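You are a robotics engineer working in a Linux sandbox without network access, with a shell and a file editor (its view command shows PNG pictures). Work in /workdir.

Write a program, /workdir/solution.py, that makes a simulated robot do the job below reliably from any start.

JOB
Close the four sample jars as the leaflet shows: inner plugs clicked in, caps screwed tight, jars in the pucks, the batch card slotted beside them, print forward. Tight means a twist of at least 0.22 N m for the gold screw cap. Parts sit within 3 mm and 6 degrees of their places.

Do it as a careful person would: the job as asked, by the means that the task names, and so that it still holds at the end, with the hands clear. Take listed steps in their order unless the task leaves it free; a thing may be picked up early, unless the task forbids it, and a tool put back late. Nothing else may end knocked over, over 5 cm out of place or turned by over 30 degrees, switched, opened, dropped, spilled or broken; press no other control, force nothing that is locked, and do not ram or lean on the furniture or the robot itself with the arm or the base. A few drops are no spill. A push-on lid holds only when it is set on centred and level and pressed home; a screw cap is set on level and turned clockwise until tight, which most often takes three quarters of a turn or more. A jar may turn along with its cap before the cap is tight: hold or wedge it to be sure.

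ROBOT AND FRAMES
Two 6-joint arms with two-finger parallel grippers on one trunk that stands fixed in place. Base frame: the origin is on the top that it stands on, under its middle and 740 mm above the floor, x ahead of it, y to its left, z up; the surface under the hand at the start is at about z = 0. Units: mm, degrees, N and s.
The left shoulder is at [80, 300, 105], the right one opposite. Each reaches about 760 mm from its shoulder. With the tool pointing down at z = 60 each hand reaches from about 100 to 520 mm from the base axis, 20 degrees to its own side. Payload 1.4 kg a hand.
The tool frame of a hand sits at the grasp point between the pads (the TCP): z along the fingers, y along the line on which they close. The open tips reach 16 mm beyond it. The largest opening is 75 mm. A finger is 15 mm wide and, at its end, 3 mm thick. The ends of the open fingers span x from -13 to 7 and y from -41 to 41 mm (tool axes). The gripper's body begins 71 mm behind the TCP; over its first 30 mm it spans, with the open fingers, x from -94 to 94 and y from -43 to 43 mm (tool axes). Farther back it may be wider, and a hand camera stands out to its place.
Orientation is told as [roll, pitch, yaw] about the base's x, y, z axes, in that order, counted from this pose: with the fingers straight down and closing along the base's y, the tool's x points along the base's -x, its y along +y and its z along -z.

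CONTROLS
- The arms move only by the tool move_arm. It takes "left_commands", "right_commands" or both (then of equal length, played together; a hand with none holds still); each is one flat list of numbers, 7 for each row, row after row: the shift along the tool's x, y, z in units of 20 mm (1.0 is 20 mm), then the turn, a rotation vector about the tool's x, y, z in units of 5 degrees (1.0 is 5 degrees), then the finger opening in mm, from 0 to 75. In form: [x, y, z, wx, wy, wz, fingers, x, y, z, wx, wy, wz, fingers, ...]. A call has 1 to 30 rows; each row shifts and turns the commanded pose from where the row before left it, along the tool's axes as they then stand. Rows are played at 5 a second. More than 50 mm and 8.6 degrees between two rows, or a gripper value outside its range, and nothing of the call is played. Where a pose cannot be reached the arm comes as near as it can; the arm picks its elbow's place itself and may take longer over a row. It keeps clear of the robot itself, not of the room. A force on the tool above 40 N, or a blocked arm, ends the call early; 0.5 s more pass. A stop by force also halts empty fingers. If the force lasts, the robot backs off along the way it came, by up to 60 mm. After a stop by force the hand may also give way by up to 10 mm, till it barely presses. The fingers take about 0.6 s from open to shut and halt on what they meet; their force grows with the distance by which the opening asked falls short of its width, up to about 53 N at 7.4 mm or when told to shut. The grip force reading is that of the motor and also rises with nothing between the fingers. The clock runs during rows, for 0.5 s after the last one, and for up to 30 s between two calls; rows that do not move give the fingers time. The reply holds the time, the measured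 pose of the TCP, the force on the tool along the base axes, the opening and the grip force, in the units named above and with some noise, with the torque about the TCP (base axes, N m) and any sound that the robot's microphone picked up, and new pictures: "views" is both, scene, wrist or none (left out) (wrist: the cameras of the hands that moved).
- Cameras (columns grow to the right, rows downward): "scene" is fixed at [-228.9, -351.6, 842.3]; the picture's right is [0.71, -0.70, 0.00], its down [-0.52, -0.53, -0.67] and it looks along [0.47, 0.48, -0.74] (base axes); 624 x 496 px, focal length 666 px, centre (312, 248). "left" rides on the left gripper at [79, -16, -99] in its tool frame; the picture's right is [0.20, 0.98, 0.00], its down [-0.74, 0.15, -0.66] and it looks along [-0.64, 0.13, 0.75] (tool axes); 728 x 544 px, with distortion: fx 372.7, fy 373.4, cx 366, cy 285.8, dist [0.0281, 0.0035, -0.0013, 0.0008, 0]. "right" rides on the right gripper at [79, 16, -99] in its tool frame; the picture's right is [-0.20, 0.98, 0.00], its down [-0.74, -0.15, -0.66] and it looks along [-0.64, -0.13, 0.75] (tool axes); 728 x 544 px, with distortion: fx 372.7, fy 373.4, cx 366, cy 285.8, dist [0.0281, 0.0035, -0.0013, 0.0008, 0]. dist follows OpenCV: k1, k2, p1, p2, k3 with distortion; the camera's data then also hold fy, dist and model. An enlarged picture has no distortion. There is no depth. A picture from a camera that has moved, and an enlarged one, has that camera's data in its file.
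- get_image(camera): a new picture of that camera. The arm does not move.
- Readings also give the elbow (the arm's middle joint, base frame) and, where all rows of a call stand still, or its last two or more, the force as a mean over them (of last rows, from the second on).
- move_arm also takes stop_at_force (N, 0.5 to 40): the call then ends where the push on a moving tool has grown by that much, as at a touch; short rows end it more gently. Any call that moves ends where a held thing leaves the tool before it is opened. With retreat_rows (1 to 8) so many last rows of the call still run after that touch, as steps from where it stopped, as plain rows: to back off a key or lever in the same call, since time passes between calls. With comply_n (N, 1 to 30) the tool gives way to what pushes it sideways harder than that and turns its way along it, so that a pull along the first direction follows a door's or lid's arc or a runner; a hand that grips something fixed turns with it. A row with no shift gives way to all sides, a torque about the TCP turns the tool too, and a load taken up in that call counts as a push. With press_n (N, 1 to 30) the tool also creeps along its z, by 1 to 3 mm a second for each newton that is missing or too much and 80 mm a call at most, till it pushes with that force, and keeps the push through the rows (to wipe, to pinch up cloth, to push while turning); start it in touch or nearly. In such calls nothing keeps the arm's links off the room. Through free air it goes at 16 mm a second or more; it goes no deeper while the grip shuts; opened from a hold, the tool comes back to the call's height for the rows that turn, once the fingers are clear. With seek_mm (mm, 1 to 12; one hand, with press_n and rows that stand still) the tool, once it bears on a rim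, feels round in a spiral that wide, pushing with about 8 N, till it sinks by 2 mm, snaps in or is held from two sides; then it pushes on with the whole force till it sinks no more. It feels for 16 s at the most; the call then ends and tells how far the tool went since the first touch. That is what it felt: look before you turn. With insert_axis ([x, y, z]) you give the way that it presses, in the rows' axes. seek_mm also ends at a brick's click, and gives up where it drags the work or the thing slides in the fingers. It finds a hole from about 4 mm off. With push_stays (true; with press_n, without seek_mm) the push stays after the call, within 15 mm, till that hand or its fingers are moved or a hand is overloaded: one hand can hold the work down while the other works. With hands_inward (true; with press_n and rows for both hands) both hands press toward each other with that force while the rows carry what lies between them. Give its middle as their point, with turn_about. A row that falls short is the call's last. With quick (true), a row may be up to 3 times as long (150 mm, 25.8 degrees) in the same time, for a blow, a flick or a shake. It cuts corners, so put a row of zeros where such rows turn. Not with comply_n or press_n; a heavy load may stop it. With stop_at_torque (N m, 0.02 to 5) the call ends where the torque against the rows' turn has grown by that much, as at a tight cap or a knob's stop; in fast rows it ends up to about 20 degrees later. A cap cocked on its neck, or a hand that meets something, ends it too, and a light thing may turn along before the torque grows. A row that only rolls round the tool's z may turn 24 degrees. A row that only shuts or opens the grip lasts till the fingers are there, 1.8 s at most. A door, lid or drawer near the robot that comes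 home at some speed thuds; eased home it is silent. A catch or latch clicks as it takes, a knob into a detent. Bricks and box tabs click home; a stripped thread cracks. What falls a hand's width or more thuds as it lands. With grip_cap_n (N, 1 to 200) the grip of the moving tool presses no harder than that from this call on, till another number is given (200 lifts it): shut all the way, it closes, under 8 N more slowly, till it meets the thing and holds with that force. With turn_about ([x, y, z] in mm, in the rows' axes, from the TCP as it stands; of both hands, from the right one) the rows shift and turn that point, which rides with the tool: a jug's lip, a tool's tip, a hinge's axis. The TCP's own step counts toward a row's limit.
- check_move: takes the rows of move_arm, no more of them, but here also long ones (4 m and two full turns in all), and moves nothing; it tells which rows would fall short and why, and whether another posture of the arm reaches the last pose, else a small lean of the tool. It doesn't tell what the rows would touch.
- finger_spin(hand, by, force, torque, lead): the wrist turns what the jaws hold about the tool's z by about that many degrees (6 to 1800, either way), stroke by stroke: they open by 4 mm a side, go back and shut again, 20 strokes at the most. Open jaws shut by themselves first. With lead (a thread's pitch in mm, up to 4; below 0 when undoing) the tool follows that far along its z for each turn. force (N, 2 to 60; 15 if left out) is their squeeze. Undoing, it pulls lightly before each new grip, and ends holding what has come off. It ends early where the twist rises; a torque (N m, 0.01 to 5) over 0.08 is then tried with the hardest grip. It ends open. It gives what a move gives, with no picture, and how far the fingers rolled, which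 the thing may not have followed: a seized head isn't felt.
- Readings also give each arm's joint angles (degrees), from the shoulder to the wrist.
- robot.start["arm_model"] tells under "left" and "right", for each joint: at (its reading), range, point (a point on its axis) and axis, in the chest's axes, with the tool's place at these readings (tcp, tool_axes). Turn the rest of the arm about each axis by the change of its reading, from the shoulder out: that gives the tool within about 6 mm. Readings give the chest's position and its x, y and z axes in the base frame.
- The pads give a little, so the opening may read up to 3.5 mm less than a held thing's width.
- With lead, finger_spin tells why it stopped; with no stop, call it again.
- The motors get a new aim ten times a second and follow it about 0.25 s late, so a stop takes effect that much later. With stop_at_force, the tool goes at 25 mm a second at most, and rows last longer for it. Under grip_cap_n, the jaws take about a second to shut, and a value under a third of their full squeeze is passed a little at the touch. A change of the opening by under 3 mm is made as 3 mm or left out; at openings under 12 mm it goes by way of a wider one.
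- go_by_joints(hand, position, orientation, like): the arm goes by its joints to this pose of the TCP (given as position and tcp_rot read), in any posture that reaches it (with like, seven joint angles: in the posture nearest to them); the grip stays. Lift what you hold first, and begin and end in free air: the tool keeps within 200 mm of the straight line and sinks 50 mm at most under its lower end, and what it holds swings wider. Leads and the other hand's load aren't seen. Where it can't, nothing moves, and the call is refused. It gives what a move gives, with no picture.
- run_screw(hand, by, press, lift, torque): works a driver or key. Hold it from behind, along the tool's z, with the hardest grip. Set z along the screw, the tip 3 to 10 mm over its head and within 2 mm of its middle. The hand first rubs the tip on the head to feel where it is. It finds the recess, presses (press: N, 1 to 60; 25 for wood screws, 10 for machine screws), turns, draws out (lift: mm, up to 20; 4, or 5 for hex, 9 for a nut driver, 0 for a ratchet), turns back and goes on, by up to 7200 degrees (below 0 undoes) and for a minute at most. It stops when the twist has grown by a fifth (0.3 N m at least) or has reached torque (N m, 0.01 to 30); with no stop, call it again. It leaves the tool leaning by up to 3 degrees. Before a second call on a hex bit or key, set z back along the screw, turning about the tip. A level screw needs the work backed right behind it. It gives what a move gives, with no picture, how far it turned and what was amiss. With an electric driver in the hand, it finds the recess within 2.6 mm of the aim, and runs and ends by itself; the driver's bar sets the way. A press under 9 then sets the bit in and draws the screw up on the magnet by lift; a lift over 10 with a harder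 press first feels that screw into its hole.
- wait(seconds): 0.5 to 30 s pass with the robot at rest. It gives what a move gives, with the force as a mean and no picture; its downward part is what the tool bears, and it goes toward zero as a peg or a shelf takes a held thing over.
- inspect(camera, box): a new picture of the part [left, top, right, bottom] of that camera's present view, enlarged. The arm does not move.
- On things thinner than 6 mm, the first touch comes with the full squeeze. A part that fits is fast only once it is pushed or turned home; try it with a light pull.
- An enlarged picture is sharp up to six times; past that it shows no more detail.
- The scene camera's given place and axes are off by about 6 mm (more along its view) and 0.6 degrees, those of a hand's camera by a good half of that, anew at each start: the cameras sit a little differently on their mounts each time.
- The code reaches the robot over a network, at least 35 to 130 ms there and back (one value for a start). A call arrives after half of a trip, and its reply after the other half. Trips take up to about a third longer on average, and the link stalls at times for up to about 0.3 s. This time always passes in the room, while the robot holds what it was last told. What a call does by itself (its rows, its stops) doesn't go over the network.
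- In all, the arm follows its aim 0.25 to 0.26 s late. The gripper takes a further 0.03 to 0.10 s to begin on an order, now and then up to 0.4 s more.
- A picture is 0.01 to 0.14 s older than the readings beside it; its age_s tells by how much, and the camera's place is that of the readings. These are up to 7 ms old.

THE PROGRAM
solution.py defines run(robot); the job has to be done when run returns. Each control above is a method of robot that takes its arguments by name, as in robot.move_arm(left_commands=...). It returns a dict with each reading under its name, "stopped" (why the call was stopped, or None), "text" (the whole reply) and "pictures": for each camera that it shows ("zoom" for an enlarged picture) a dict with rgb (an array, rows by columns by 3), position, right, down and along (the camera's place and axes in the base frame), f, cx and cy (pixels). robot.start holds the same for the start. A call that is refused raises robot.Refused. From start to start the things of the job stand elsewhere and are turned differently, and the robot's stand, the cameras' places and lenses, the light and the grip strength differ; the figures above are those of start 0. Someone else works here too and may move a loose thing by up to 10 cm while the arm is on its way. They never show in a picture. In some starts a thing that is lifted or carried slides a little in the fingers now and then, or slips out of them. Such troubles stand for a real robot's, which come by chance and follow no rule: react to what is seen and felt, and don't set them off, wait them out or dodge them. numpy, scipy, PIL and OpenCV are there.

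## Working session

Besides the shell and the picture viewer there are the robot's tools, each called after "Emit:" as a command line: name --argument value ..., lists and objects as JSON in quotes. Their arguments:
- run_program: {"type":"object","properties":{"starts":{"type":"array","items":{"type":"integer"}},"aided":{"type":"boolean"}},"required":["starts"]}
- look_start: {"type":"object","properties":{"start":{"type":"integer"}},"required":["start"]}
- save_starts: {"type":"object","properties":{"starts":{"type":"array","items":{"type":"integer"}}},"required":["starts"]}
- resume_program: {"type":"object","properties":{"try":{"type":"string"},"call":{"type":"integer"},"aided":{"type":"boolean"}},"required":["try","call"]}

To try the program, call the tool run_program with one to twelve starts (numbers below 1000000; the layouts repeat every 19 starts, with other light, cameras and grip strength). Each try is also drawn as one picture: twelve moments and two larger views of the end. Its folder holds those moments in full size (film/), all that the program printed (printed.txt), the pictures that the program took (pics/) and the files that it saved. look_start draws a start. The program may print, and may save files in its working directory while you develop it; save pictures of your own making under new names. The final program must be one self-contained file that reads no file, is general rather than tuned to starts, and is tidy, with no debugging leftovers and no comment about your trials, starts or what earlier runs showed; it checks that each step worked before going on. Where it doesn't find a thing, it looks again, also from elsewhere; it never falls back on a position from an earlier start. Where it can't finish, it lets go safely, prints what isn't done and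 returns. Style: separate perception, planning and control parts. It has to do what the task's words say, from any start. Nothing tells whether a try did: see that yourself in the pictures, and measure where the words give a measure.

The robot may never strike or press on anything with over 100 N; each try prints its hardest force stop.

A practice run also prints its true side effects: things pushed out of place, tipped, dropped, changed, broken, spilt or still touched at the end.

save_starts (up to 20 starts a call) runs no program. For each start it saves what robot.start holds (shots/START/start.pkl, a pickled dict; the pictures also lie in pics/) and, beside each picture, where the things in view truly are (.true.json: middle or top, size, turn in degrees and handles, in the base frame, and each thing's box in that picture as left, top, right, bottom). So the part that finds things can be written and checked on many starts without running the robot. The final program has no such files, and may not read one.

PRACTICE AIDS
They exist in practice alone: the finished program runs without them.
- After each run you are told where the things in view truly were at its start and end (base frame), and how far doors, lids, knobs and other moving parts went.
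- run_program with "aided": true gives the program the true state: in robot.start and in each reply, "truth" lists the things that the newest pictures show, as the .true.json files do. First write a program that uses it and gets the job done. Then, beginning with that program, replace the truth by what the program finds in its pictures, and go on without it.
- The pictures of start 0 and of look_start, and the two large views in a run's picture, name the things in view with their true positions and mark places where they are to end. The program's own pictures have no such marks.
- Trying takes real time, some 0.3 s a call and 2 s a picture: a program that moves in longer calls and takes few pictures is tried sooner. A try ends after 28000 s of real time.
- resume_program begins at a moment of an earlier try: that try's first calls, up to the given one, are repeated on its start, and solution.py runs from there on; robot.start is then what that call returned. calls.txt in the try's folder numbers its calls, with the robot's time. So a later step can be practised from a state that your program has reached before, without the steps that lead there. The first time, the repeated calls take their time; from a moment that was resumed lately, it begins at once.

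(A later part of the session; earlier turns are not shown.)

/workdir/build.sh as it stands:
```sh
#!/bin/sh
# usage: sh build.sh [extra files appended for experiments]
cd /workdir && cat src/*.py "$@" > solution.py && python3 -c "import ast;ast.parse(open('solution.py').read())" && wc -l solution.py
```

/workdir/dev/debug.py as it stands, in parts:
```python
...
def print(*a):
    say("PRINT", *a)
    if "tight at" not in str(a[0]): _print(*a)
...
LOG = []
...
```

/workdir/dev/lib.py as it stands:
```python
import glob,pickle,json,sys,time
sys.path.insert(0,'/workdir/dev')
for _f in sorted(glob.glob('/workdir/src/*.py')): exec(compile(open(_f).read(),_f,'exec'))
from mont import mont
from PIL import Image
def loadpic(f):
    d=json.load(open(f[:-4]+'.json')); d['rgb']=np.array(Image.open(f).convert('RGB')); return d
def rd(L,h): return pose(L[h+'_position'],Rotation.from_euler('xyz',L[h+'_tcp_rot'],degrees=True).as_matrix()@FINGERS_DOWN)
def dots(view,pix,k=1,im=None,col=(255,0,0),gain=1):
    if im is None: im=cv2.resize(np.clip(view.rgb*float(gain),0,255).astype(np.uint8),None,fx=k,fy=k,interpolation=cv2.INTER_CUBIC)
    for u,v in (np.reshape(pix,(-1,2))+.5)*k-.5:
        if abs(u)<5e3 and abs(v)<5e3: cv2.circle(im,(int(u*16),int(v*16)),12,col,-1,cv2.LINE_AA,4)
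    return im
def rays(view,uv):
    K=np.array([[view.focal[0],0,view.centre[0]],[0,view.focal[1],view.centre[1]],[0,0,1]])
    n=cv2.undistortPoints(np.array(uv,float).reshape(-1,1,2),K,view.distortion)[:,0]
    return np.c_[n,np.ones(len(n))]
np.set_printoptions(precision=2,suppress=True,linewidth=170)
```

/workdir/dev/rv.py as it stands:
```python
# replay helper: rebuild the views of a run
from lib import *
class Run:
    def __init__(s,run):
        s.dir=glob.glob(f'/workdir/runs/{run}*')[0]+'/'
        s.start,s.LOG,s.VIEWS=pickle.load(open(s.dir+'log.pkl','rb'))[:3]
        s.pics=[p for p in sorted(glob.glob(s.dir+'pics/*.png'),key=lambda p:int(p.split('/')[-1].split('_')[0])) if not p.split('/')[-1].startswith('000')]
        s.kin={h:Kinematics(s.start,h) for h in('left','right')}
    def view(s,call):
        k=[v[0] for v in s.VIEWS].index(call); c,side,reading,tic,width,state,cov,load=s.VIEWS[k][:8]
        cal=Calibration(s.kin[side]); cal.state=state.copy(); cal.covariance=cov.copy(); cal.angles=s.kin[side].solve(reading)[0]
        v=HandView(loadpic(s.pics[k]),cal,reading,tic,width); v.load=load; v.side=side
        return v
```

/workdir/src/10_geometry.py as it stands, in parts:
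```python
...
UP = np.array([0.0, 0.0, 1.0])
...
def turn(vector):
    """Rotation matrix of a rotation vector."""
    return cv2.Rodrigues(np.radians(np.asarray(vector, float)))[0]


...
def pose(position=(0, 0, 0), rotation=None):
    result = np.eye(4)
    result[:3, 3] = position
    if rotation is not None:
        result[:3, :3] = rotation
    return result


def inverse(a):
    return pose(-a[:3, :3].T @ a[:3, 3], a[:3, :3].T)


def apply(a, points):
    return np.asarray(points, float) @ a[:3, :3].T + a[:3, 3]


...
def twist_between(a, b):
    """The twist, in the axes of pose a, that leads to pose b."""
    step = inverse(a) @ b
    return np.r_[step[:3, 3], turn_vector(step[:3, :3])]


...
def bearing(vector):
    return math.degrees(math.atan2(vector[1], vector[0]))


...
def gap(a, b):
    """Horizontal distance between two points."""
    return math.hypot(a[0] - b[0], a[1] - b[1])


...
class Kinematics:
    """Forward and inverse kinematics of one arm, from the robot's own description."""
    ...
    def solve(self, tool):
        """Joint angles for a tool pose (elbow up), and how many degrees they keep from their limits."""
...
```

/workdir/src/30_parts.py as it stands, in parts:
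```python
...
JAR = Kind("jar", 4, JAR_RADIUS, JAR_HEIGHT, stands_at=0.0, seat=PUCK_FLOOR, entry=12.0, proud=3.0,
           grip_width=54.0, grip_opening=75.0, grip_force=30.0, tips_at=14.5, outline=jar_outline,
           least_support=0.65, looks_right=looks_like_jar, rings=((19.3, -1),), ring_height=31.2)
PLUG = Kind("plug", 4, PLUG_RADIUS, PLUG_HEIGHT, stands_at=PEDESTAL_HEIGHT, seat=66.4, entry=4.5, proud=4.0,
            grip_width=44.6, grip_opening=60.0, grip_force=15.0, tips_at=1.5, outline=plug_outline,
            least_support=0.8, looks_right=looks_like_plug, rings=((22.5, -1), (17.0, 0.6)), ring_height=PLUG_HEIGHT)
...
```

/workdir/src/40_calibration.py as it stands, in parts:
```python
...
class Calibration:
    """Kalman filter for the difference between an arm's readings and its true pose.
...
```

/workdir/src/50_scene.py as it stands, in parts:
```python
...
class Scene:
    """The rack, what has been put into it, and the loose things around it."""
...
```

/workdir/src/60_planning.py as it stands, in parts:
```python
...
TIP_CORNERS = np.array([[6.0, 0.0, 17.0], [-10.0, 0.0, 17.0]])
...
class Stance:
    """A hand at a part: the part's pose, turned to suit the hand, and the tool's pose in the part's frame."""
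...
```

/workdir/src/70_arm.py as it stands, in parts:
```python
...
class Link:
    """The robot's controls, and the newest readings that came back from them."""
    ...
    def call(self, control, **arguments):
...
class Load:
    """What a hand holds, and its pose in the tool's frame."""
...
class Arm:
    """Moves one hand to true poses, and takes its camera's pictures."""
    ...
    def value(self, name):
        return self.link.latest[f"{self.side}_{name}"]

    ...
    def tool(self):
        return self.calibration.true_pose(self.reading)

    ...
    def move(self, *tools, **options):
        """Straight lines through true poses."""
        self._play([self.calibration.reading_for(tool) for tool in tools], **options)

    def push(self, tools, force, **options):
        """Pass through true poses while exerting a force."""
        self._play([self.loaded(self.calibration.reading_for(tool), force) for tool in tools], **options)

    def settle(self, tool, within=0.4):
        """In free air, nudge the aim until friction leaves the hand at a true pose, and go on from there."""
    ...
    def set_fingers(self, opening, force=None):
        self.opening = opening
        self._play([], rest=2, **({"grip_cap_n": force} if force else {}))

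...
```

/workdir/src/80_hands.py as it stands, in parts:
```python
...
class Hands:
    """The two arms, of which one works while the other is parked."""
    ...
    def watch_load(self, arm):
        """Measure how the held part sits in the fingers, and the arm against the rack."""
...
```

View /tmp/a.png

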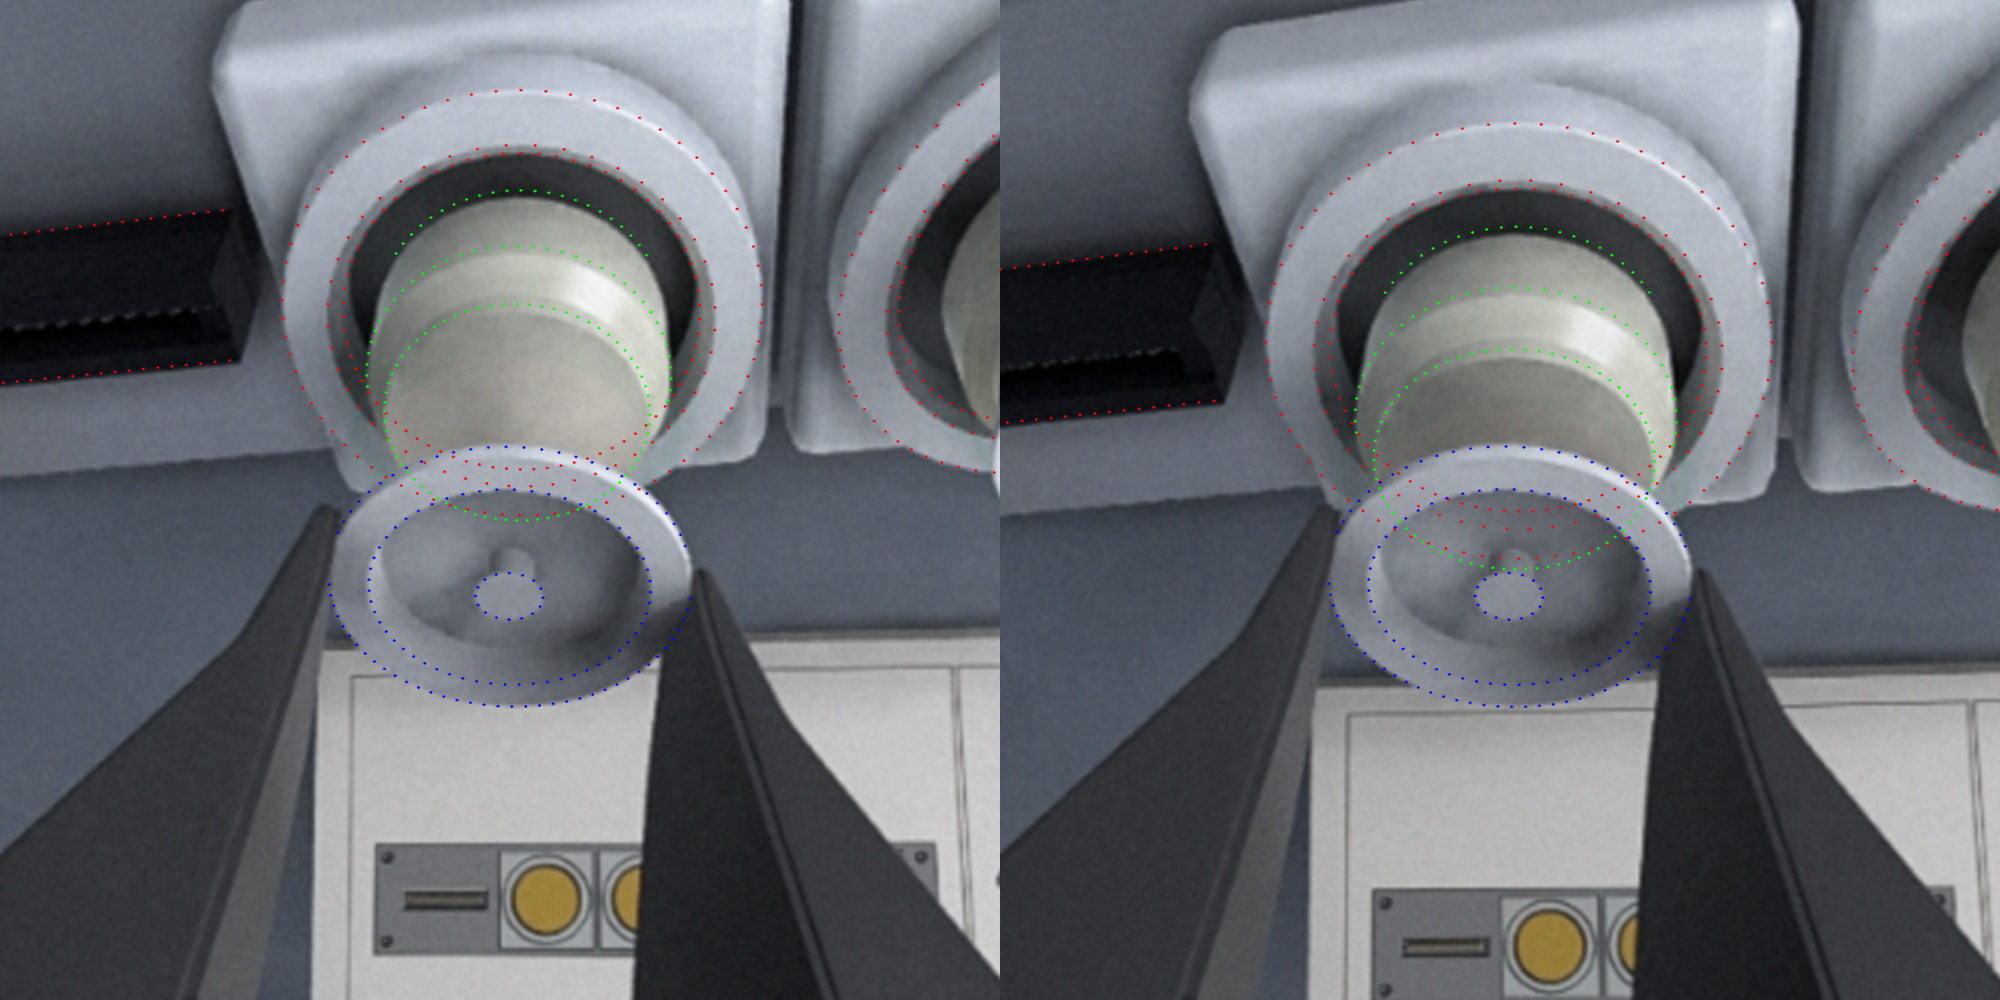

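```bash
cd /workdir/dev && cat > fr.py <<'E'
from rv import *
import sys
R=Run(sys.argv[1]); h=sys.argv[2] if len(sys.argv)>2 else 'left'; K=R.kin[h]
cmd=rd(R.start,h); prev=K.solve(cmd)[0]; rows=[]; lastq=prev
for i,(c,a,r) in enumerate(R.LOG):
    if c!='move_arm' or h+'_commands' not in a: continue
    path=[K.solve(cmd)[0]]
    for row in np.reshape(a[h+'_commands'],(-1,7)):
        cmd=cmd@pose(row[:3]*20,turn(row[3:6]*5)); path.append(K.solve(cmd)[0])
    if r['stopped']: cmd=rd(r,h); lastq=K.solve(cmd)[0]; continue
    q=K.solve(rd(r,h))[0]; qc=K.solve(cmd)[0]
    rows.append((i+1,q,qc-q,q-lastq,path[-1]-path[0],r[h+'_force'],len(path)-1)); lastq=q
pickle.dump(rows,open('/tmp/fr.pkl','wb'))
for x in rows:
    if 535<x[0]<560 or 20<x[0]<58: print(x[0],'e',x[2],'dq',x[3],'dc',x[4],x[6])
E
python3 fr.py 017
```

```text
21 e [ 0.06  0.11  0.26 -0.34  0.24 -0.08] dq [ 33.07   5.26   4.43 -21.77   0.33  59.46] dc [ 33.47   5.46   4.62 -22.19   0.63  59.62] 13
23 e [ 0.2   0.17  0.21 -0.3   0.28 -0.19] dq [ 0.12  1.5   8.45 -9.95  0.03  0.12] dc [ 0.26  1.56  8.39 -9.91  0.06  0.  ] 3
24 e [-0.04  0.13  0.27 -0.26  0.07 -0.32] dq [ 0.44  0.21  0.15 -0.36  0.49 -0.06] dc [ 0.2   0.17  0.21 -0.31  0.28 -0.19] 1
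25 e [-0.26  0.1   0.32 -0.21 -0.14 -0.43] dq [-0.02 -0.01  0.01  0.   -0.   -0.02] dc [-0.24 -0.04  0.06  0.05 -0.21 -0.13] 1
26 e [-0.13 -0.16  0.35 -0.52 -0.08 -0.29] dq [-0.35  0.22  0.02  0.35 -0.26 -0.24] dc [-0.22 -0.03  0.05  0.05 -0.2  -0.11] 1
27 e [-0.15 -0.12  0.1  -0.14 -0.15 -0.2 ] dq [ 0.14 -0.3   0.28 -0.68  0.11  0.04] dc [ 0.13 -0.26  0.03 -0.3   0.05  0.13] 1
29 e [-0.15 -0.03 -0.26  0.21 -0.05 -0.07] dq [-0.12 -0.01 -0.02  0.13 -0.1  -0.01] dc [-0.12  0.08 -0.37  0.49 -0.01  0.12] 1
30 e [-0.17 -0.02 -0.05  0.09 -0.04 -0.33] dq [ 0.01  0.09 -0.56  0.48  0.09  0.4 ] dc [-0.01  0.09 -0.36  0.36  0.1   0.13] 1
31 e [-0.09 -0.16  0.16 -0.1  -0.03 -0.11] dq [-0.1   0.15 -0.01  0.06 -0.01 -0.48] dc [-0.02  0.01  0.2  -0.13  0.01 -0.27] 1
32 e [-0.03 -0.19  0.38 -0.29 -0.02  0.08] dq [ 0.02 -0.11  0.    0.01  0.01  0.02] dc [ 0.08 -0.14  0.22 -0.19  0.02  0.22] 1
33 e [-0.09  0.16  0.24 -0.2  -0.   -0.12] dq [ 0.17  1.95  6.1  -8.35  0.    0.46] dc [ 0.12  2.31  5.96 -8.26  0.02  0.26] 5
34 e [-0.07  0.12  0.06 -0.1  -0.07 -0.25] dq [-0.08  0.35  0.07 -0.01  0.08 -0.08] dc [-0.06  0.31 -0.11  0.09  0.01 -0.21] 1
35 e [-0.01  0.05 -0.01 -0.16 -0.11 -0.24] dq [-0.04  0.03 -0.11  0.17 -0.03 -0.13] dc [ 0.02 -0.04 -0.17  0.11 -0.07 -0.13] 1
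36 e [ 0.07 -0.07  0.15 -0.31 -0.14 -0.21] dq [-0.03  0.04 -0.22  0.09 -0.01 -0.03] dc [ 0.05 -0.08 -0.07 -0.06 -0.04  0.01] 1
37 e [ 0.06 -0.06  0.15 -0.31 -0.1  -0.02] dq [ 0.01 -0.    0.   -0.   -0.04 -0.19] dc [0. 0. 0. 0. 0. 0.] 2
38 e [-0.03 -0.6   0.23 -0.67 -0.15 -0.06] dq [ 0.11 -1.9  -5.66  8.26 -0.    0.01] dc [ 0.01 -2.44 -5.58  7.9  -0.05 -0.03] 4
39 e [-0.33 -0.12 -0.09 -0.24 -0.28 -0.08] dq [-32.17  28.88 -38.9   10.92   6.16  28.  ] dc [-32.47  29.36 -39.23  11.34   6.03  27.98] 13
41 e [-0.13 -0.15  0.05 -0.43 -0.41  0.  ] dq [-0.45 -0.01  2.8  -2.98 -0.14 -0.07] dc [-0.25 -0.05  2.94 -3.17 -0.27  0.01] 1
42 e [-0.01 -0.4   0.1  -0.48 -0.11  0.13] dq [-0.38  0.06 -0.05 -0.15 -0.48  0.  ] dc [-0.26 -0.19  0.   -0.21 -0.19  0.13] 1
43 e [ 0.14 -0.42 -0.12 -0.3  -0.11 -0.08] dq [-0.04 -0.23  0.28 -0.22  0.3   0.34] dc [ 0.12 -0.25  0.05 -0.05  0.3   0.13] 1
44 e [ 0.16 -0.46 -0.38 -0.25 -0.01  0.14] dq [ 0.14  0.03  0.03  0.12 -0.1  -0.43] dc [ 0.15 -0.02 -0.23  0.17  0.   -0.21] 1
45 e [ 0.09 -0.56 -0.12 -0.35 -0.    0.22] dq [ 0.08  0.06 -0.51  0.15  0.09  0.15] dc [ 0.02 -0.04 -0.25  0.06  0.1   0.22] 1
47 e [ 0.28 -0.5  -0.03 -0.34  0.32  0.33] dq [-0.03 -0.08  0.09 -0.06 -0.09 -0.03] dc [ 0.16 -0.02  0.18 -0.05  0.23  0.08] 1
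48 e [ 0.26 -0.45 -0.15 -0.14  0.17  0.34] dq [ 0.21  0.01  0.21 -0.2   0.47  0.11] dc [0.19 0.06 0.09 0.01 0.32 0.11] 1
49 e [ 0.06 -0.2  -0.33 -0.23 -0.05  0.14] dq [ 0.18 -0.2   0.07  0.29  0.08  0.2 ] dc [-0.02  0.05 -0.11  0.2  -0.15  0.01] 1
50 e [ 0.07  0.03 -0.51 -0.16 -0.02 -0.02] dq [-0.21  0.03 -0.01 -0.16 -0.27 -0.03] dc [-0.2   0.25 -0.18 -0.09 -0.23 -0.19] 1
51 e [ 0.02  0.21 -0.63 -0.16 -0.07 -0.25] dq [ 0.05  0.04 -0.06  0.07  0.1   0.06] dc [ 0.01  0.22 -0.18  0.07  0.04 -0.17] 1
52 e [-0.11  0.04 -0.13 -0.21 -0.17 -0.14] dq [ 0.09  0.45  0.16 -0.82  0.03 -0.33] dc [-0.05  0.29  0.65 -0.87 -0.06 -0.22] 1
53 e [-0.16 -0.16 -0.18 -0.12 -0.25 -0.11] dq [-0.08  0.04  0.55 -0.13 -0.01  0.07] dc [-0.13 -0.17  0.5  -0.05 -0.09  0.1 ] 1
54 e [-0.2  -0.33 -0.26 -0.14 -0.29 -0.06] dq [-0.02 -0.04  0.03  0.1  -0.05 -0.01] dc [-0.06 -0.21 -0.05  0.08 -0.09  0.04] 1
55 e [-0.18 -0.54 -0.18 -0.44 -0.22  0.03] dq [-0.07  0.05 -0.16  0.28 -0.11 -0.05] dc [-0.04 -0.17 -0.08 -0.02 -0.04  0.04] 1
56 e [-0.12 -0.61 -0.18 -0.25 -0.17 -0.08] dq [-0.03 -0.15  0.09 -0.49  0.02  0.2 ] dc [ 0.03 -0.22  0.09 -0.3   0.07  0.09] 1
57 e [-0.01 -0.09 -0.06 -0.4  -0.1  -0.2 ] dq [-0.04 -0.02  2.77 -3.11 -0.02  0.01] dc [ 0.06  0.5   2.89 -3.26  0.05 -0.11] 5
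536 e [-0.16 -1.43 -0.88  2.34  0.26 -0.54] dq [-0.    0.11 -0.25  0.14  0.02  0.1 ] dc [-0.08 -0.1  -0.18 -0.01  0.02 -0.01] 1
537 e [ 0.04 -1.61 -0.84  2.49  0.27 -0.57] dq [-0.28 -0.04  0.03 -0.29 -0.02 -0.08] dc [-0.08 -0.22  0.08 -0.14 -0.   -0.11] 1
538 e [-0.08 -1.57 -0.93  2.65  0.27 -0.72] dq [ 0.32 -0.22  0.14 -0.01  0.02  0.11] dc [ 0.2  -0.18  0.05  0.15  0.02 -0.03] 1
539 e [-0.36 -1.55 -0.95  2.55 -0.07 -0.89] dq [ 0.28 -0.02  0.02  0.1   0.34  0.18] dc [0. 0. 0. 0. 0. 0.] 2
540 e [-0.35 -1.54 -1.24  2.65 -0.07 -1.  ] dq [-0.1  -0.63 -1.78  2.71  0.    0.  ] dc [-0.08 -0.62 -2.06  2.8   0.01 -0.1 ] 2
541 e [ 0.93 -0.43 -1.66  2.48 -0.12  0.36] dq [ 67.14  15.78 -33.28  17.21  -0.97   0.62] dc [ 68.41  16.89 -33.7   17.04  -1.01   1.98] 23
543 e [ 0.88 -0.46 -1.39  2.54  0.03  0.6 ] dq [ 0.02  0.37  2.12 -2.29 -0.   -0.47] dc [-0.03  0.34  2.39 -2.23  0.14 -0.23] 1
544 e [ 0.76 -0.67 -1.33  2.42  0.08  0.39] dq [ 0.08  0.65 -0.59  0.45 -0.1   0.47] dc [-0.04  0.43 -0.53  0.33 -0.05  0.26] 1
545 e [ 0.8  -0.99 -1.09  2.02  0.25  0.23] dq [-0.15  0.11 -0.2   0.29 -0.11 -0.05] dc [-0.11 -0.21  0.04 -0.1   0.06 -0.21] 1
546 e [ 0.8  -1.21 -0.93  2.01  0.2   0.44] dq [ 0.03 -0.1   0.08 -0.39  0.22 -0.36] dc [ 0.04 -0.32  0.24 -0.4   0.17 -0.16] 1
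547 e [ 0.72 -1.23 -0.94  2.08  0.14  0.65] dq [ 0.09 -0.2   0.17 -0.07 -0.   -0.01] dc [ 0.01 -0.22  0.16 -0.01 -0.06  0.21] 1
549 e [ 0.58 -1.19 -1.08  2.17 -0.22  0.43] dq [ 0.   -0.01  0.06  0.06  0.08  0.4 ] dc [-0.14  0.03 -0.08  0.16 -0.28  0.17] 1
550 e [ 0.77 -1.15 -0.91  2.07  0.15  0.33] dq [-0.32  0.01  0.6  -0.71 -0.73 -0.12] dc [-0.13  0.05  0.77 -0.81 -0.36 -0.21] 1
551 e [ 0.87 -0.99 -1.09  2.    0.13  0.25] dq [ 0.09 -0.09  0.31 -0.02  0.4  -0.01] dc [ 0.19  0.07  0.13 -0.09  0.38 -0.09] 1
552 e [ 0.85 -1.01 -0.97  1.9  -0.01  0.06] dq [ 0.11  0.19 -0.31  0.02  0.12  0.11] dc [ 0.1   0.17 -0.19 -0.08 -0.02 -0.08] 1
553 e [ 0.8  -0.95 -0.93  1.9  -0.08  0.23] dq [ 0.04 -0.09  0.08 -0.1  -0.08 -0.36] dc [-0.02 -0.03  0.12 -0.1  -0.14 -0.19] 1
554 e [ 0.74 -0.92 -0.85  1.89 -0.15  0.39] dq [ 0.01  0.03 -0.04  0.01  0.    0.01] dc [-0.05  0.06  0.04  0.   -0.07  0.17] 1
555 e [ 0.78 -0.61 -0.21  1.54 -0.1   0.56] dq [-0.08 -0.22  1.3  -1.58 -0.1   0.02] dc [-0.05  0.1   1.94 -1.93 -0.06  0.19] 4
556 e [ 0.77 -0.77 -0.11  1.41 -0.11  0.55] dq [ 0.01  0.16 -0.1   0.14  0.    0.01] dc [0. 0. 0. 0. 0. 0.] 2
557 e [ 0.8  -0.41 -1.53  2.06 -0.15  0.34] dq [ -0.15   0.09 -10.41  10.32  -0.01  -0.05] dc [ -0.12   0.45 -11.84  10.98  -0.06  -0.25] 5
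558 e [ 0.77 -0.61 -1.56  2.3   0.04  0.45] dq [-0.1  -0.13  0.83 -0.79 -0.5   0.  ] dc [-0.13 -0.33  0.8  -0.56 -0.31  0.11] 4
```

```bash
cd /workdir/dev && cat > fr2.py <<'E'
from rv import *
import sys
R=Run('017'); h='left'; K=R.kin[h]
last=None
for i,(c,a,r) in enumerate(R.LOG):
    if c!='move_arm': continue
    q=np.array(r[h+'_joint angles'])[[0,1,3,4,5,6]]
    if 22<=i+1<=57 and last is not None:
        rows=np.reshape(a[h+'_commands'],(-1,7)); T=rd(r,h); tw=twist_between(lastT,T)
        print(i+1,len(rows),'cmd',np.r_[rows[:,:3].sum(0)*20,rows[:,3:6].sum(0)*5].round(1),'got',tw.round(1),'dq',(q-last).round(1), 'ik-q',(K.solve(T)[0]-q).round(1))
    last=q; lastT=rd(r,h)
E
python3 fr2.py
```

```text
23 3 cmd [ 8.4 -1.3 41.4 -0.   0.   0.2] got [ 8.3 -0.7 41.5  0.   0.   0. ] dq [  0.1   1.5   8.4 -10.    0.    0.2] ik-q [-0.   0.   0.1 -0.   0.  -0. ]
24 1 cmd [ 0.2  0.1  1.5 -0.2  0.1  0.4] got [-0.3 -0.4  1.5 -0.4 -0.   0.5] dq [ 0.4  0.2  0.3 -0.4  0.5 -0.1] ik-q [ 0.   0.  -0.1  0.   0.   0. ]
25 1 cmd [ 0.5  0.5  0.   0.2  0.1 -0.1] got [ 0.   0.1 -0.   0.   0.   0. ] dq [-0.1  0.   0.   0.   0.   0. ] ik-q [ 0.1  0.  -0.1  0.   0.  -0. ]
26 1 cmd [ 0.5  0.4  0.   0.2  0.1 -0.1] got [ 1.9  0.9  0.6  0.2  0.6 -0.1] dq [-0.2  0.2  0.   0.3 -0.2 -0.3] ik-q [-0.1  0.1 -0.   0.1 -0.   0. ]
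27 1 cmd [-1.5 -0.5 -0.6 -0.  -0.5 -0. ] got [-1.6 -0.3  0.3 -0.1 -0.7  0.1] dq [ 0.1 -0.2  0.2 -0.6  0.1  0.1] ik-q [-0. -0.  0.  0. -0. -0.]
29 1 cmd [-0.1  0.4 -1.3 -0.   0.2 -0.2] got [ 0.4  0.2 -0.2  0.1  0.1 -0.1] dq [-0.1  0.   0.   0.2 -0.1  0. ] ik-q [-0.  -0.1  0.  -0.1 -0.  -0. ]
30 1 cmd [-0.6  0.2 -1.1 -0.1  0.1 -0.1] got [-1.3 -0.1 -1.9 -0.1  0.  -0.4] dq [ 0.   0.  -0.6  0.5  0.   0.4] ik-q [-0.   0.   0.1 -0.1  0.  -0. ]
31 1 cmd [ 0.7  0.3  0.8 -0.   0.1  0.3] got [ 0.4  0.7  0.4 -0.   0.2  0.4] dq [-0.2  0.2  0.   0.   0.  -0.6] ik-q [ 0.1 -0.   0.1 -0.   0.   0.1]
32 1 cmd [ 0.3 -0.5  0.3  0.  -0.1 -0.1] got [-0.1 -0.1 -0.4  0.  -0.1 -0. ] dq [ 0.1 -0.1  0.1  0.   0.   0. ] ik-q [ 0.  -0.  -0.  -0.   0.   0.1]
33 5 cmd [ 7.4 -1.  32.6  0.   0.  -0.1] got [ 7.1 -1.5 32.   0.  -0.3 -0.3] dq [ 0.2  1.9  6.1 -8.3  0.1  0.6] ik-q [-0.   0.  -0.  -0.1 -0.  -0. ]
34 1 cmd [ 0.3  0.4  0.7 -0.   0.3  0.1] got [ 1.1  0.6  1.4 -0.1  0.4  0. ] dq [-0.1  0.4  0.   0.   0.  -0.2] ik-q [ 0.  -0.   0.  -0.1  0.   0.1]
35 1 cmd [-0.8 -0.2 -0.7  0.1 -0.1  0.1] got [ 0.1  0.2 -0.3  0.   0.1  0.1] dq [-0.1  0.  -0.1  0.1 -0.1 -0.1] ik-q [ 0.1 -0.   0.  -0.   0.1  0.1]
36 1 cmd [-0.9 -0.3 -0.4  0.1 -0.2  0. ] got [-1.   0.1 -0.6 -0.  -0.1 -0. ] dq [ 0.   0.  -0.2  0.   0.1  0. ] ik-q [ 0.   0.   0.   0.1 -0.   0. ]
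37 2 cmd [0. 0. 0. 0. 0. 0.] got [ 0.   0.   0.   0.  -0.   0.2] dq [ 0.1  0.   0.   0.   0.  -0.1] ik-q [-0.1  0.   0.   0.1 -0.  -0.1]
38 4 cmd [ -6.8   0.1 -31.7   0.1  -0.1   0. ] got [ -4.8  -0.1 -30.4   0.    0.7   0.1] dq [ 0.1 -1.9 -5.6  8.3  0.   0. ] ik-q [-0.1  0.  -0.1  0.  -0.  -0.1]
39 13 cmd [-172.3  137.7   10.9  -12.7    0.4  -59.7] got [-86.1 197.   -7.4 -12.9  -0.1 -59.4] dq [-32.2  28.9 -39.   11.    6.1  27.9] ik-q [-0.  0.  0. -0.  0.  0.]
41 1 cmd [ 2.5  0.7 12.3  0.3 -0.1 -0.3] got [ 1.7  2.2 12.2  0.1 -0.1 -0.4] dq [-0.4  0.   2.8 -3.  -0.1  0. ] ik-q [-0.1  0.   0.  -0.  -0.  -0. ]
42 1 cmd [-1.6  0.5 -0.8  0.3 -0.3 -0.4] got [-1.2  0.5  0.4  0.4  0.1 -0.4] dq [-0.5  0.   0.  -0.1 -0.5  0. ] ik-q [ 0.   0.1 -0.  -0.1 -0.  -0. ]
43 1 cmd [-0.4 -0.  -1.2 -0.1 -0.4 -0. ] got [-0.3  0.8 -0.1 -0.2 -0.3 -0.4] dq [ 0.  -0.2  0.2 -0.3  0.3  0.3] ik-q [ 0.   0.   0.1 -0.  -0.   0. ]
44 1 cmd [-0.1 -0.9 -1.1  0.1 -0.1  0.4] got [ 1.2 -0.4  0.   0.   0.2  0.6] dq [ 0.1  0.1  0.   0.2 -0.1 -0.4] ik-q [ 0.  -0.   0.1 -0.1 -0.  -0. ]
45 1 cmd [-1.2 -0.5 -1.2  0.  -0.3 -0.2] got [-1.8 -1.2 -1.6  0.1 -0.3 -0.1] dq [ 0.1  0.  -0.4  0.1  0.1  0.1] ik-q [ 0.  0. -0. -0. -0.  0.]
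47 1 cmd [ 0.9 -0.1  0.5 -0.2 -0.   0.1] got [ 0.1  0.  -0.1  0.1 -0.  -0. ] dq [ 0.  -0.1  0.  -0.1  0.   0. ] ik-q [-0.   0.   0.1  0.  -0.1 -0. ]
48 1 cmd [ 0.8 -0.1  0.7 -0.3 -0.   0.1] got [ 0.4  0.   0.9 -0.4 -0.2  0.1] dq [ 0.2  0.   0.4 -0.2  0.3  0.1] ik-q [ 0.   0.  -0.1  0.   0.1  0. ]
49 1 cmd [ 0.4 -0.1 -0.3  0.1  0.2 -0. ] got [ 1.5 -0.3 -1.3 -0.1  0.1  0. ] dq [ 0.2 -0.1 -0.1  0.3  0.1  0.2] ik-q [-0.  -0.1  0.1  0.   0.  -0. ]
50 1 cmd [-1.1  0.2  1.   0.2  0.1 -0. ] got [-0.9  0.2  0.3  0.3  0.  -0.2] dq [-0.2  0.  -0.1 -0.1 -0.2  0. ] ik-q [-0.  -0.   0.1 -0.1 -0.  -0. ]
51 1 cmd [-0.3 -0.   0.7 -0.1  0.1  0.2] got [ 0.1 -0.1 -0.  -0.1 -0.   0. ] dq [0. 0. 0. 0. 0. 0.] ik-q [0.  0.  0.1 0.  0.1 0. ]
52 1 cmd [0.6 0.  4.6 0.  0.1 0.2] got [-1.2 -1.5  3.7  0.1 -0.2  0.4] dq [ 0.1  0.4  0.3 -0.8  0.1 -0.3] ik-q [ 0.   0.1 -0.1 -0.  -0.   0. ]
53 1 cmd [ 1.8  1.4  0.8 -0.1  0.3 -0.2] got [ 2.2  1.4  2.3 -0.2  0.4 -0.1] dq [-0.1  0.1  0.5 -0.1 -0.1  0.1] ik-q [ 0.   0.  -0.  -0.   0.1 -0. ]
54 1 cmd [-0.4  0.1 -1.4  0.1 -0.1 -0.1] got [ 0.5  0.2 -0.2 -0.   0.1  0. ] dq [0.  0.  0.  0.1 0.  0. ] ik-q [ 0.  -0.   0.  -0.1  0.  -0. ]
55 1 cmd [-0.8 -0.1 -1.2  0.1 -0.2 -0.1] got [ 0.2  0.4 -0.5 -0.   0.2  0. ] dq [-0.1  0.  -0.1  0.2 -0.1 -0.1] ik-q [ 0.1  0.  -0.   0.   0.   0. ]
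56 1 cmd [-1.1 -0.5 -0.8  0.1 -0.4 -0.1] got [-1.8 -0.8 -0.2  0.2 -0.5 -0.3] dq [ 0.  -0.2  0.1 -0.5  0.1  0.2] ik-q [ 0.   0.1 -0.1  0.  -0.   0. ]
57 5 cmd [ 4.3  0.1 15.  -0.1  0.1  0.2] got [ 2.9  0.3 11.5  0.2 -0.3 -0.1] dq [ 0.   0.1  2.7 -3.   0.   0. ] ik-q [-0.  -0.1  0.  -0.1 -0.1  0. ]
```

```bash
cd /workdir
cat > dev/x_plug.py <<'E'


# ---- experiment: plug set-down, resumed from run 017 call 548
import pickle, base64
_S = pickle.loads(base64.b64decode("@STATE@"))
def run(robot):
    out = open("dev.txt", "w")
    np.set_printoptions(precision=1, suppress=True, linewidth=200)
    def say(*a): print(*a, file=out); out.flush()
    link = Link(robot); link.latest = _S["latest"]
    arm = Arm.__new__(Arm); arm.link, arm.side = link, "left"
    arm.kinematics = Kinematics(_S["start"], "left"); arm.calibration = Calibration(arm.kinematics)
    c, side, reading, tic, width, state, cov, load = _S["view"]
    arm.calibration.state, arm.calibration.covariance, arm.calibration.angles = state, cov, arm.kinematics.solve(reading)[0]
    arm.foot, arm.aim, arm.opening, arm.load, arm.parked, arm.tool_in_camera = arm.kinematics.base, reading, 0.0, Load(PLUG, load[1]), False, tic
    h = Hands.__new__(Hands); h.link, h.arms, h.scene = link, [arm], Scene()
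    sc = h.scene; sc.rack = _S["rack"]; sc.seated = [(JAR, i) for i in range(4)] + [(PLUG, 1), (PLUG, 2)]
    def truth():
        r = link.call("get_image", camera="left")
        return [(t["name"][-4:], t["centre"], t["foot_top_z"], t["tilt"]) for t in r["truth"] if gap(t["centre"], (420, 200)) < 70]
    say(truth())
    h.watch_load(arm)
    seat = sc.seat(PLUG, 3); seat = pose(seat[:3, 3], turn([0, 0, bearing((arm.tool @ arm.load.in_tool)[:3, 0])]))
    st = lambda dx, dy: Stance(0, seat @ pose([dx, dy, 0]), inverse(arm.load.in_tool))
    def rel(): return twist_between(seat, arm.tool @ arm.load.in_tool)
    say("grip", inverse(arm.load.in_tool)[:3, 3], "corner", apply(inverse(arm.load.in_tool), TIP_CORNERS))
    for dx, dy in [(0, 0), (1.5, 0), (3, 0), (4.5, 0), (-1.5, 0), (-3, 0), (0, 1.5), (0, 3), (0, -1.5), (0, -3), (0, 0)]:
        s = st(dx, dy)
        arm.move(s.tool(9)); arm.settle(s.tool(9), 0.7); a = rel()
        arm.move(s.tool(-1), stride=4, rest=1); b = rel()
        arm.push([s.tool(0)], -7 * UP, rest=1); c = rel(); f = arm.value("force")
        arm.move(s.tool(9), stride=5, rest=1)
        was = arm.load.in_tool; h.watch_load(arm)
        say((dx, dy), "hover", a[:3], "touch", b[:3], "7N", c[:3], f, "slid", twist_between(was, arm.load.in_tool))
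    s = st(0, 0); arm.move(s.tool(9)); arm.settle(s.tool(9), 0.7); arm.move(s.tool(-1), stride=4, rest=1)
    for F in (5, 10, 15, 20, 25, 30):
        arm.push([s.tool(0)], -F * UP, rest=1); say(F, rel(), arm.value("force"), arm.width, link.sounds, truth())
    arm.move(s.tool(0)); arm.set_fingers(60); arm.move(s.tool(40), stride=10); say(truth())
E
cd dev && cat > mk.py <<'E'
from rv import *
import base64
R=Run('017'); v=[v for v in R.VIEWS if v[0]==548][0]
rack=pose([423.6,288.,0],turn([0,0,bearing(np.array([426.6-420.7,414-162.1]))-90]))
S=dict(start={k:x for k,x in R.start.items() if k!='truth'},view=v,rack=rack,latest=R.LOG[546][2])
open('/tmp/x.py','w').write(open('x_plug.py').read().replace('@STATE@',base64.b64encode(pickle.dumps(S)).decode()))
E
python3 mk.py && cd .. && sh build.sh /tmp/x.py
```

```text
1851 solution.py
```

Emit:
resume_program --try "017_start14" --call 548 --aided true

```text
start 14: the program ran to its end; ended at 695 s after 115 calls; force stops 4, the hardest at 42 N; side effects: none; picture: runs/018_start14/film.png
truly, at the start (base frame, mm): sample jar middle [234.0, 332.0, 21.0], turned 86.0 degrees; sample jar middle [292.0, 241.0, 21.0], turned 4.0 degrees; sample jar middle [178.0, 173.0, 21.0], turned -93.0 degrees; sample jar middle [316.0, 138.0, 21.0], turned -163.0 degrees; batch card middle [514.0, -51.0, 47.0], turned -92.0 degrees; white inner plug middle [268.0, 521.0, 24.0], turned -112.0 degrees; gold screw cap middle [222.0, 88.0, 11.0], turned -110.0 degrees; white inner plug middle [244.0, 460.0, 24.0], turned -112.0 degrees; gold screw cap middle [116.0, 77.0, 11.0], turned -99.0 degrees; white inner plug middle [329.0, 496.0, 24.0], turned -112.0 degrees; gold screw cap middle [352.0, -3.0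, 11.0], turned 85.0 degrees; white inner plug middle [305.0, 435.0, 24.0], turned -112.0 degrees; gold screw cap middle [216.0, -100.0, 11.0], turned 150.0 degrees; plug board middle [286.0, 478.0, 10.0], turned -112.0 degrees; card stand middle [514.0, -51.0, 14.0], turned -92.0 degrees
truly, at the end (base frame, mm): sample jar middle [420.0, 249.0, 51.0], turned 3.0 degrees; sample jar middle [421.0, 416.0, 51.0], turned 67.0 degrees; sample jar middle [420.0, 164.0, 51.0], turned -113.0 degrees; sample jar middle [420.0, 332.0, 51.0], turned -85.0 degrees; batch card middle [514.0, -51.0, 47.0], turned -92.0 degrees; white inner plug middle [420.0, 164.0, 71.0], turned -178.0 degrees; gold screw cap middle [222.0, 88.0, 11.0], turned -110.0 degrees; white inner plug middle [420.0, 332.0, 70.0], turned -128.0 degrees; gold screw cap middle [116.0, 77.0, 11.0], turned -99.0 degrees; white inner plug middle [329.0, 496.0, 24.0], turned -112.0 degrees; gold screw cap middle [352.0, -3.0, 11.0], turned 85.0 degrees; white inner plug middle [420.0, 249.0, 70.0], turned -151.0 degrees; gold screw cap middle [216.0, -100.0, 11.0], turned 150.0 degrees; leaflet middle [642.0, 298.0, 133.0], turned -94.0 degrees; card stand middle [514.0, -51.0, 14.0], turned -92.0 degrees; plug board middle [286.0, 478.0, 10.0], turned -112.0 degrees
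```

```bash
cd /workdir; cat runs/018_start14/dev.txt | cut -c1-330
```

```text
[(' jar', [420.0, 249.0, 51.0], [30.0, 71.0], 0), (' jar', [421.0, 164.0, 51.0], [30.0, 71.0], 0), ('plug', [420.0, 164.0, 80.0], [76.0, 84.0], 1), ('plug', [420.0, 249.0, 70.0], [66.0, 73.0], 0)]
grip [-3.8  0.1 18.5] corner [[-6.2  0.1  0.7]
 [ 9.5  0.1  3.9]]
(0, 0) hover [ 0.4 -0.   9.3] touch [ 0.6 -0.2  3.1] 7N [ 0.4 -1.1  1.9] [0.9, -0.1, 9.9] slid [ 0.1  0.1  0.   0.3 -0.3  0. ]
(1.5, 0) hover [1.1 0.6 8.3] touch [ 2.  -0.5  3.2] 7N [ 1.6 -0.4  2.3] [0.9, -0.1, 7.1] slid [-0.1 -0.1  0.1 -0.3  0.3 -0. ]
(3, 0) hover [ 3.8 -0.3  9.9] touch [ 1.3 -0.1  2.7] 7N [ 1.2 -0.2  1.8] [0.2, 0.4, 8.2] slid [-0.   0.   0.1  0.2 -1.6 -0. ]
(4.5, 0) hover [ 4.7 -0.2  8.7] touch [ 4.7 -0.2  4.4] 7N [ 3.8 -0.8  2.7] [1.6, -0.3, 8.3] slid [ 3.1  1.4 -5.4  2.8 -3.3 -0. ]
(-1.5, 0) hover [-1.1 -0.2  9.3] touch [0.  0.4 0.1] 7N [ 0.3  0.5 -2.7] [0.6, -1.2, 5.1] slid [-2.6 -1.1  5.3 -3.2  6.2  0. ]
(-3, 0) hover [-2.6 -0.4  8.7] touch [-2.7 -0.7  3.3] 7N [-2.8 -0.7  1.2] [0.6, -1.1, 7.5] slid [-0.6 -0.   0.1 -0.7  7.1  0. ]
(0, 1.5) hover [0.3 1.4 9.3] touch [1.1 0.2 4.1] 7N [ 0.4 -0.2  3. ] [0.5, -0.2, 6.8] slid [-0.7 -0.2  0.5  0.1  0.5  0. ]
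(0, 3) hover [ 0.7  3.2 10.1] touch [1.5 3.1 4.1] 7N [0.6 3.  3.3] [-1.5, -0.1, 7.6] slid [-0.2 -0.1  0.1 -0.  -0.1 -0. ]
(0, -1.5) hover [ 0.4 -1.3  9.9] touch [ 2.3 -1.3  4.2] 7N [ 1.7 -2.3  3.3] [-0.6, 0.0, 7.6] slid [ 0.4  0.1 -0.2 -0.1 -0.6 -0. ]
(0, -3) hover [ 0.1 -2.9  8.7] touch [-0.1 -2.8  3.9] 7N [-0.5 -3.1  3. ] [-3.4, 1.9, 5.8] slid [ 0.3  0.  -0.2 -0.   0.1  0. ]
(0, 0) hover [ 1.5  0.5 11.5] touch [0.3 0.8 3.8] 7N [-0.2 -0.3  2.9] [1.6, -0.5, 8.8] slid [ 1.2  0.3 -0.8 -0.2 -0.5 -0. ]
5 [ 1.2 -0.6  1.7 -0.1  0.1 -0.4] [-1.5, 0.6, 5.1] 43.3 [] [(' jar', [420.0, 249.0, 51.0], [30.0, 71.0], 0), (' jar', [420.0, 164.0, 51.0], [30.0, 71.0], 0), ('plug', [420.0, 163.0, 74.0], [70.0, 78.0], 1), ('plug', [420.0, 249.0, 70.0], [66.0, 73.0], 0)]
10 [ 0.7  0.1  1.  -0.1  0.2 -0.3] [-1.0, -1.4, 9.9] 43.3 [] [(' jar', [420.0, 249.0, 51.0], [30.0, 71.0], 0), (' jar', [420.0, 164.0, 51.0], [30.0, 71.0], 0), ('plug', [420.0, 163.0, 74.0], [70.0, 78.0], 1), ('plug', [420.0, 249.0, 70.0], [66.0, 73.0], 0)]
15 [ 0.2 -0.1  0.2 -0.1  0.3 -0.6] [-1.5, -0.1, 14.6] 43.3 [] [(' jar', [420.0, 249.0, 51.0], [30.0, 71.0], 0), (' jar', [420.0, 164.0, 51.0], [30.0, 71.0], 0), ('plug', [420.0, 163.0, 74.0], [70.0, 78.0], 1), ('plug', [420.0, 249.0, 70.0], [66.0, 73.0], 0)]
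20 [-0.8 -0.9 -0.5 -0.1  0.5 -0.7] [1.1, -1.3, 19.9] 43.3 [] [(' jar', [420.0, 249.0, 51.0], [30.0, 71.0], 0), (' jar', [420.0, 164.0, 51.0], [30.0, 71.0], 0), ('plug', [420.0, 163.0, 74.0], [70.0, 78.0], 1), ('plug', [420.0, 249.0, 70.0], [66.0, 73.0], 0)]
25 [-3.4 -0.9 -3.4  0.1  1.6 -0.7] [-0.1, -0.7, 23.4] 43.3 [] [(' jar', [420.0, 249.0, 51.0], [30.0, 71.0], 0), (' jar', [420.0, 164.0, 51.0], [30.0, 71.0], 0), ('plug', [420.0, 163.0, 73.0], [69.0, 78.0], 1), ('plug', [420.0, 249.0, 70.0], [66.0, 73.0], 0)]
30 [-4.4 -0.5 -7.2  0.1  2.2 -0.7] [0.9, -1.0, 27.5] 43.3 [] [(' jar', [420.0, 249.0, 51.0], [30.0, 71.0], 0), (' jar', [420.0, 164.0, 51.0], [30.0, 71.0], 0), ('plug', [420.0, 163.0, 73.0], [69.0, 78.0], 1), ('plug', [420.0, 249.0, 70.0], [66.0, 73.0], 0)]
[(' jar', [420.0, 249.0, 51.0], [30.0, 71.0], 0), (' jar', [420.0, 164.0, 51.0], [30.0, 71.0], 0), ('plug', [420.0, 164.0, 71.0], [67.0, 74.0], 0), ('plug', [420.0, 249.0, 70.0], [66.0, 73.0], 0)]
```

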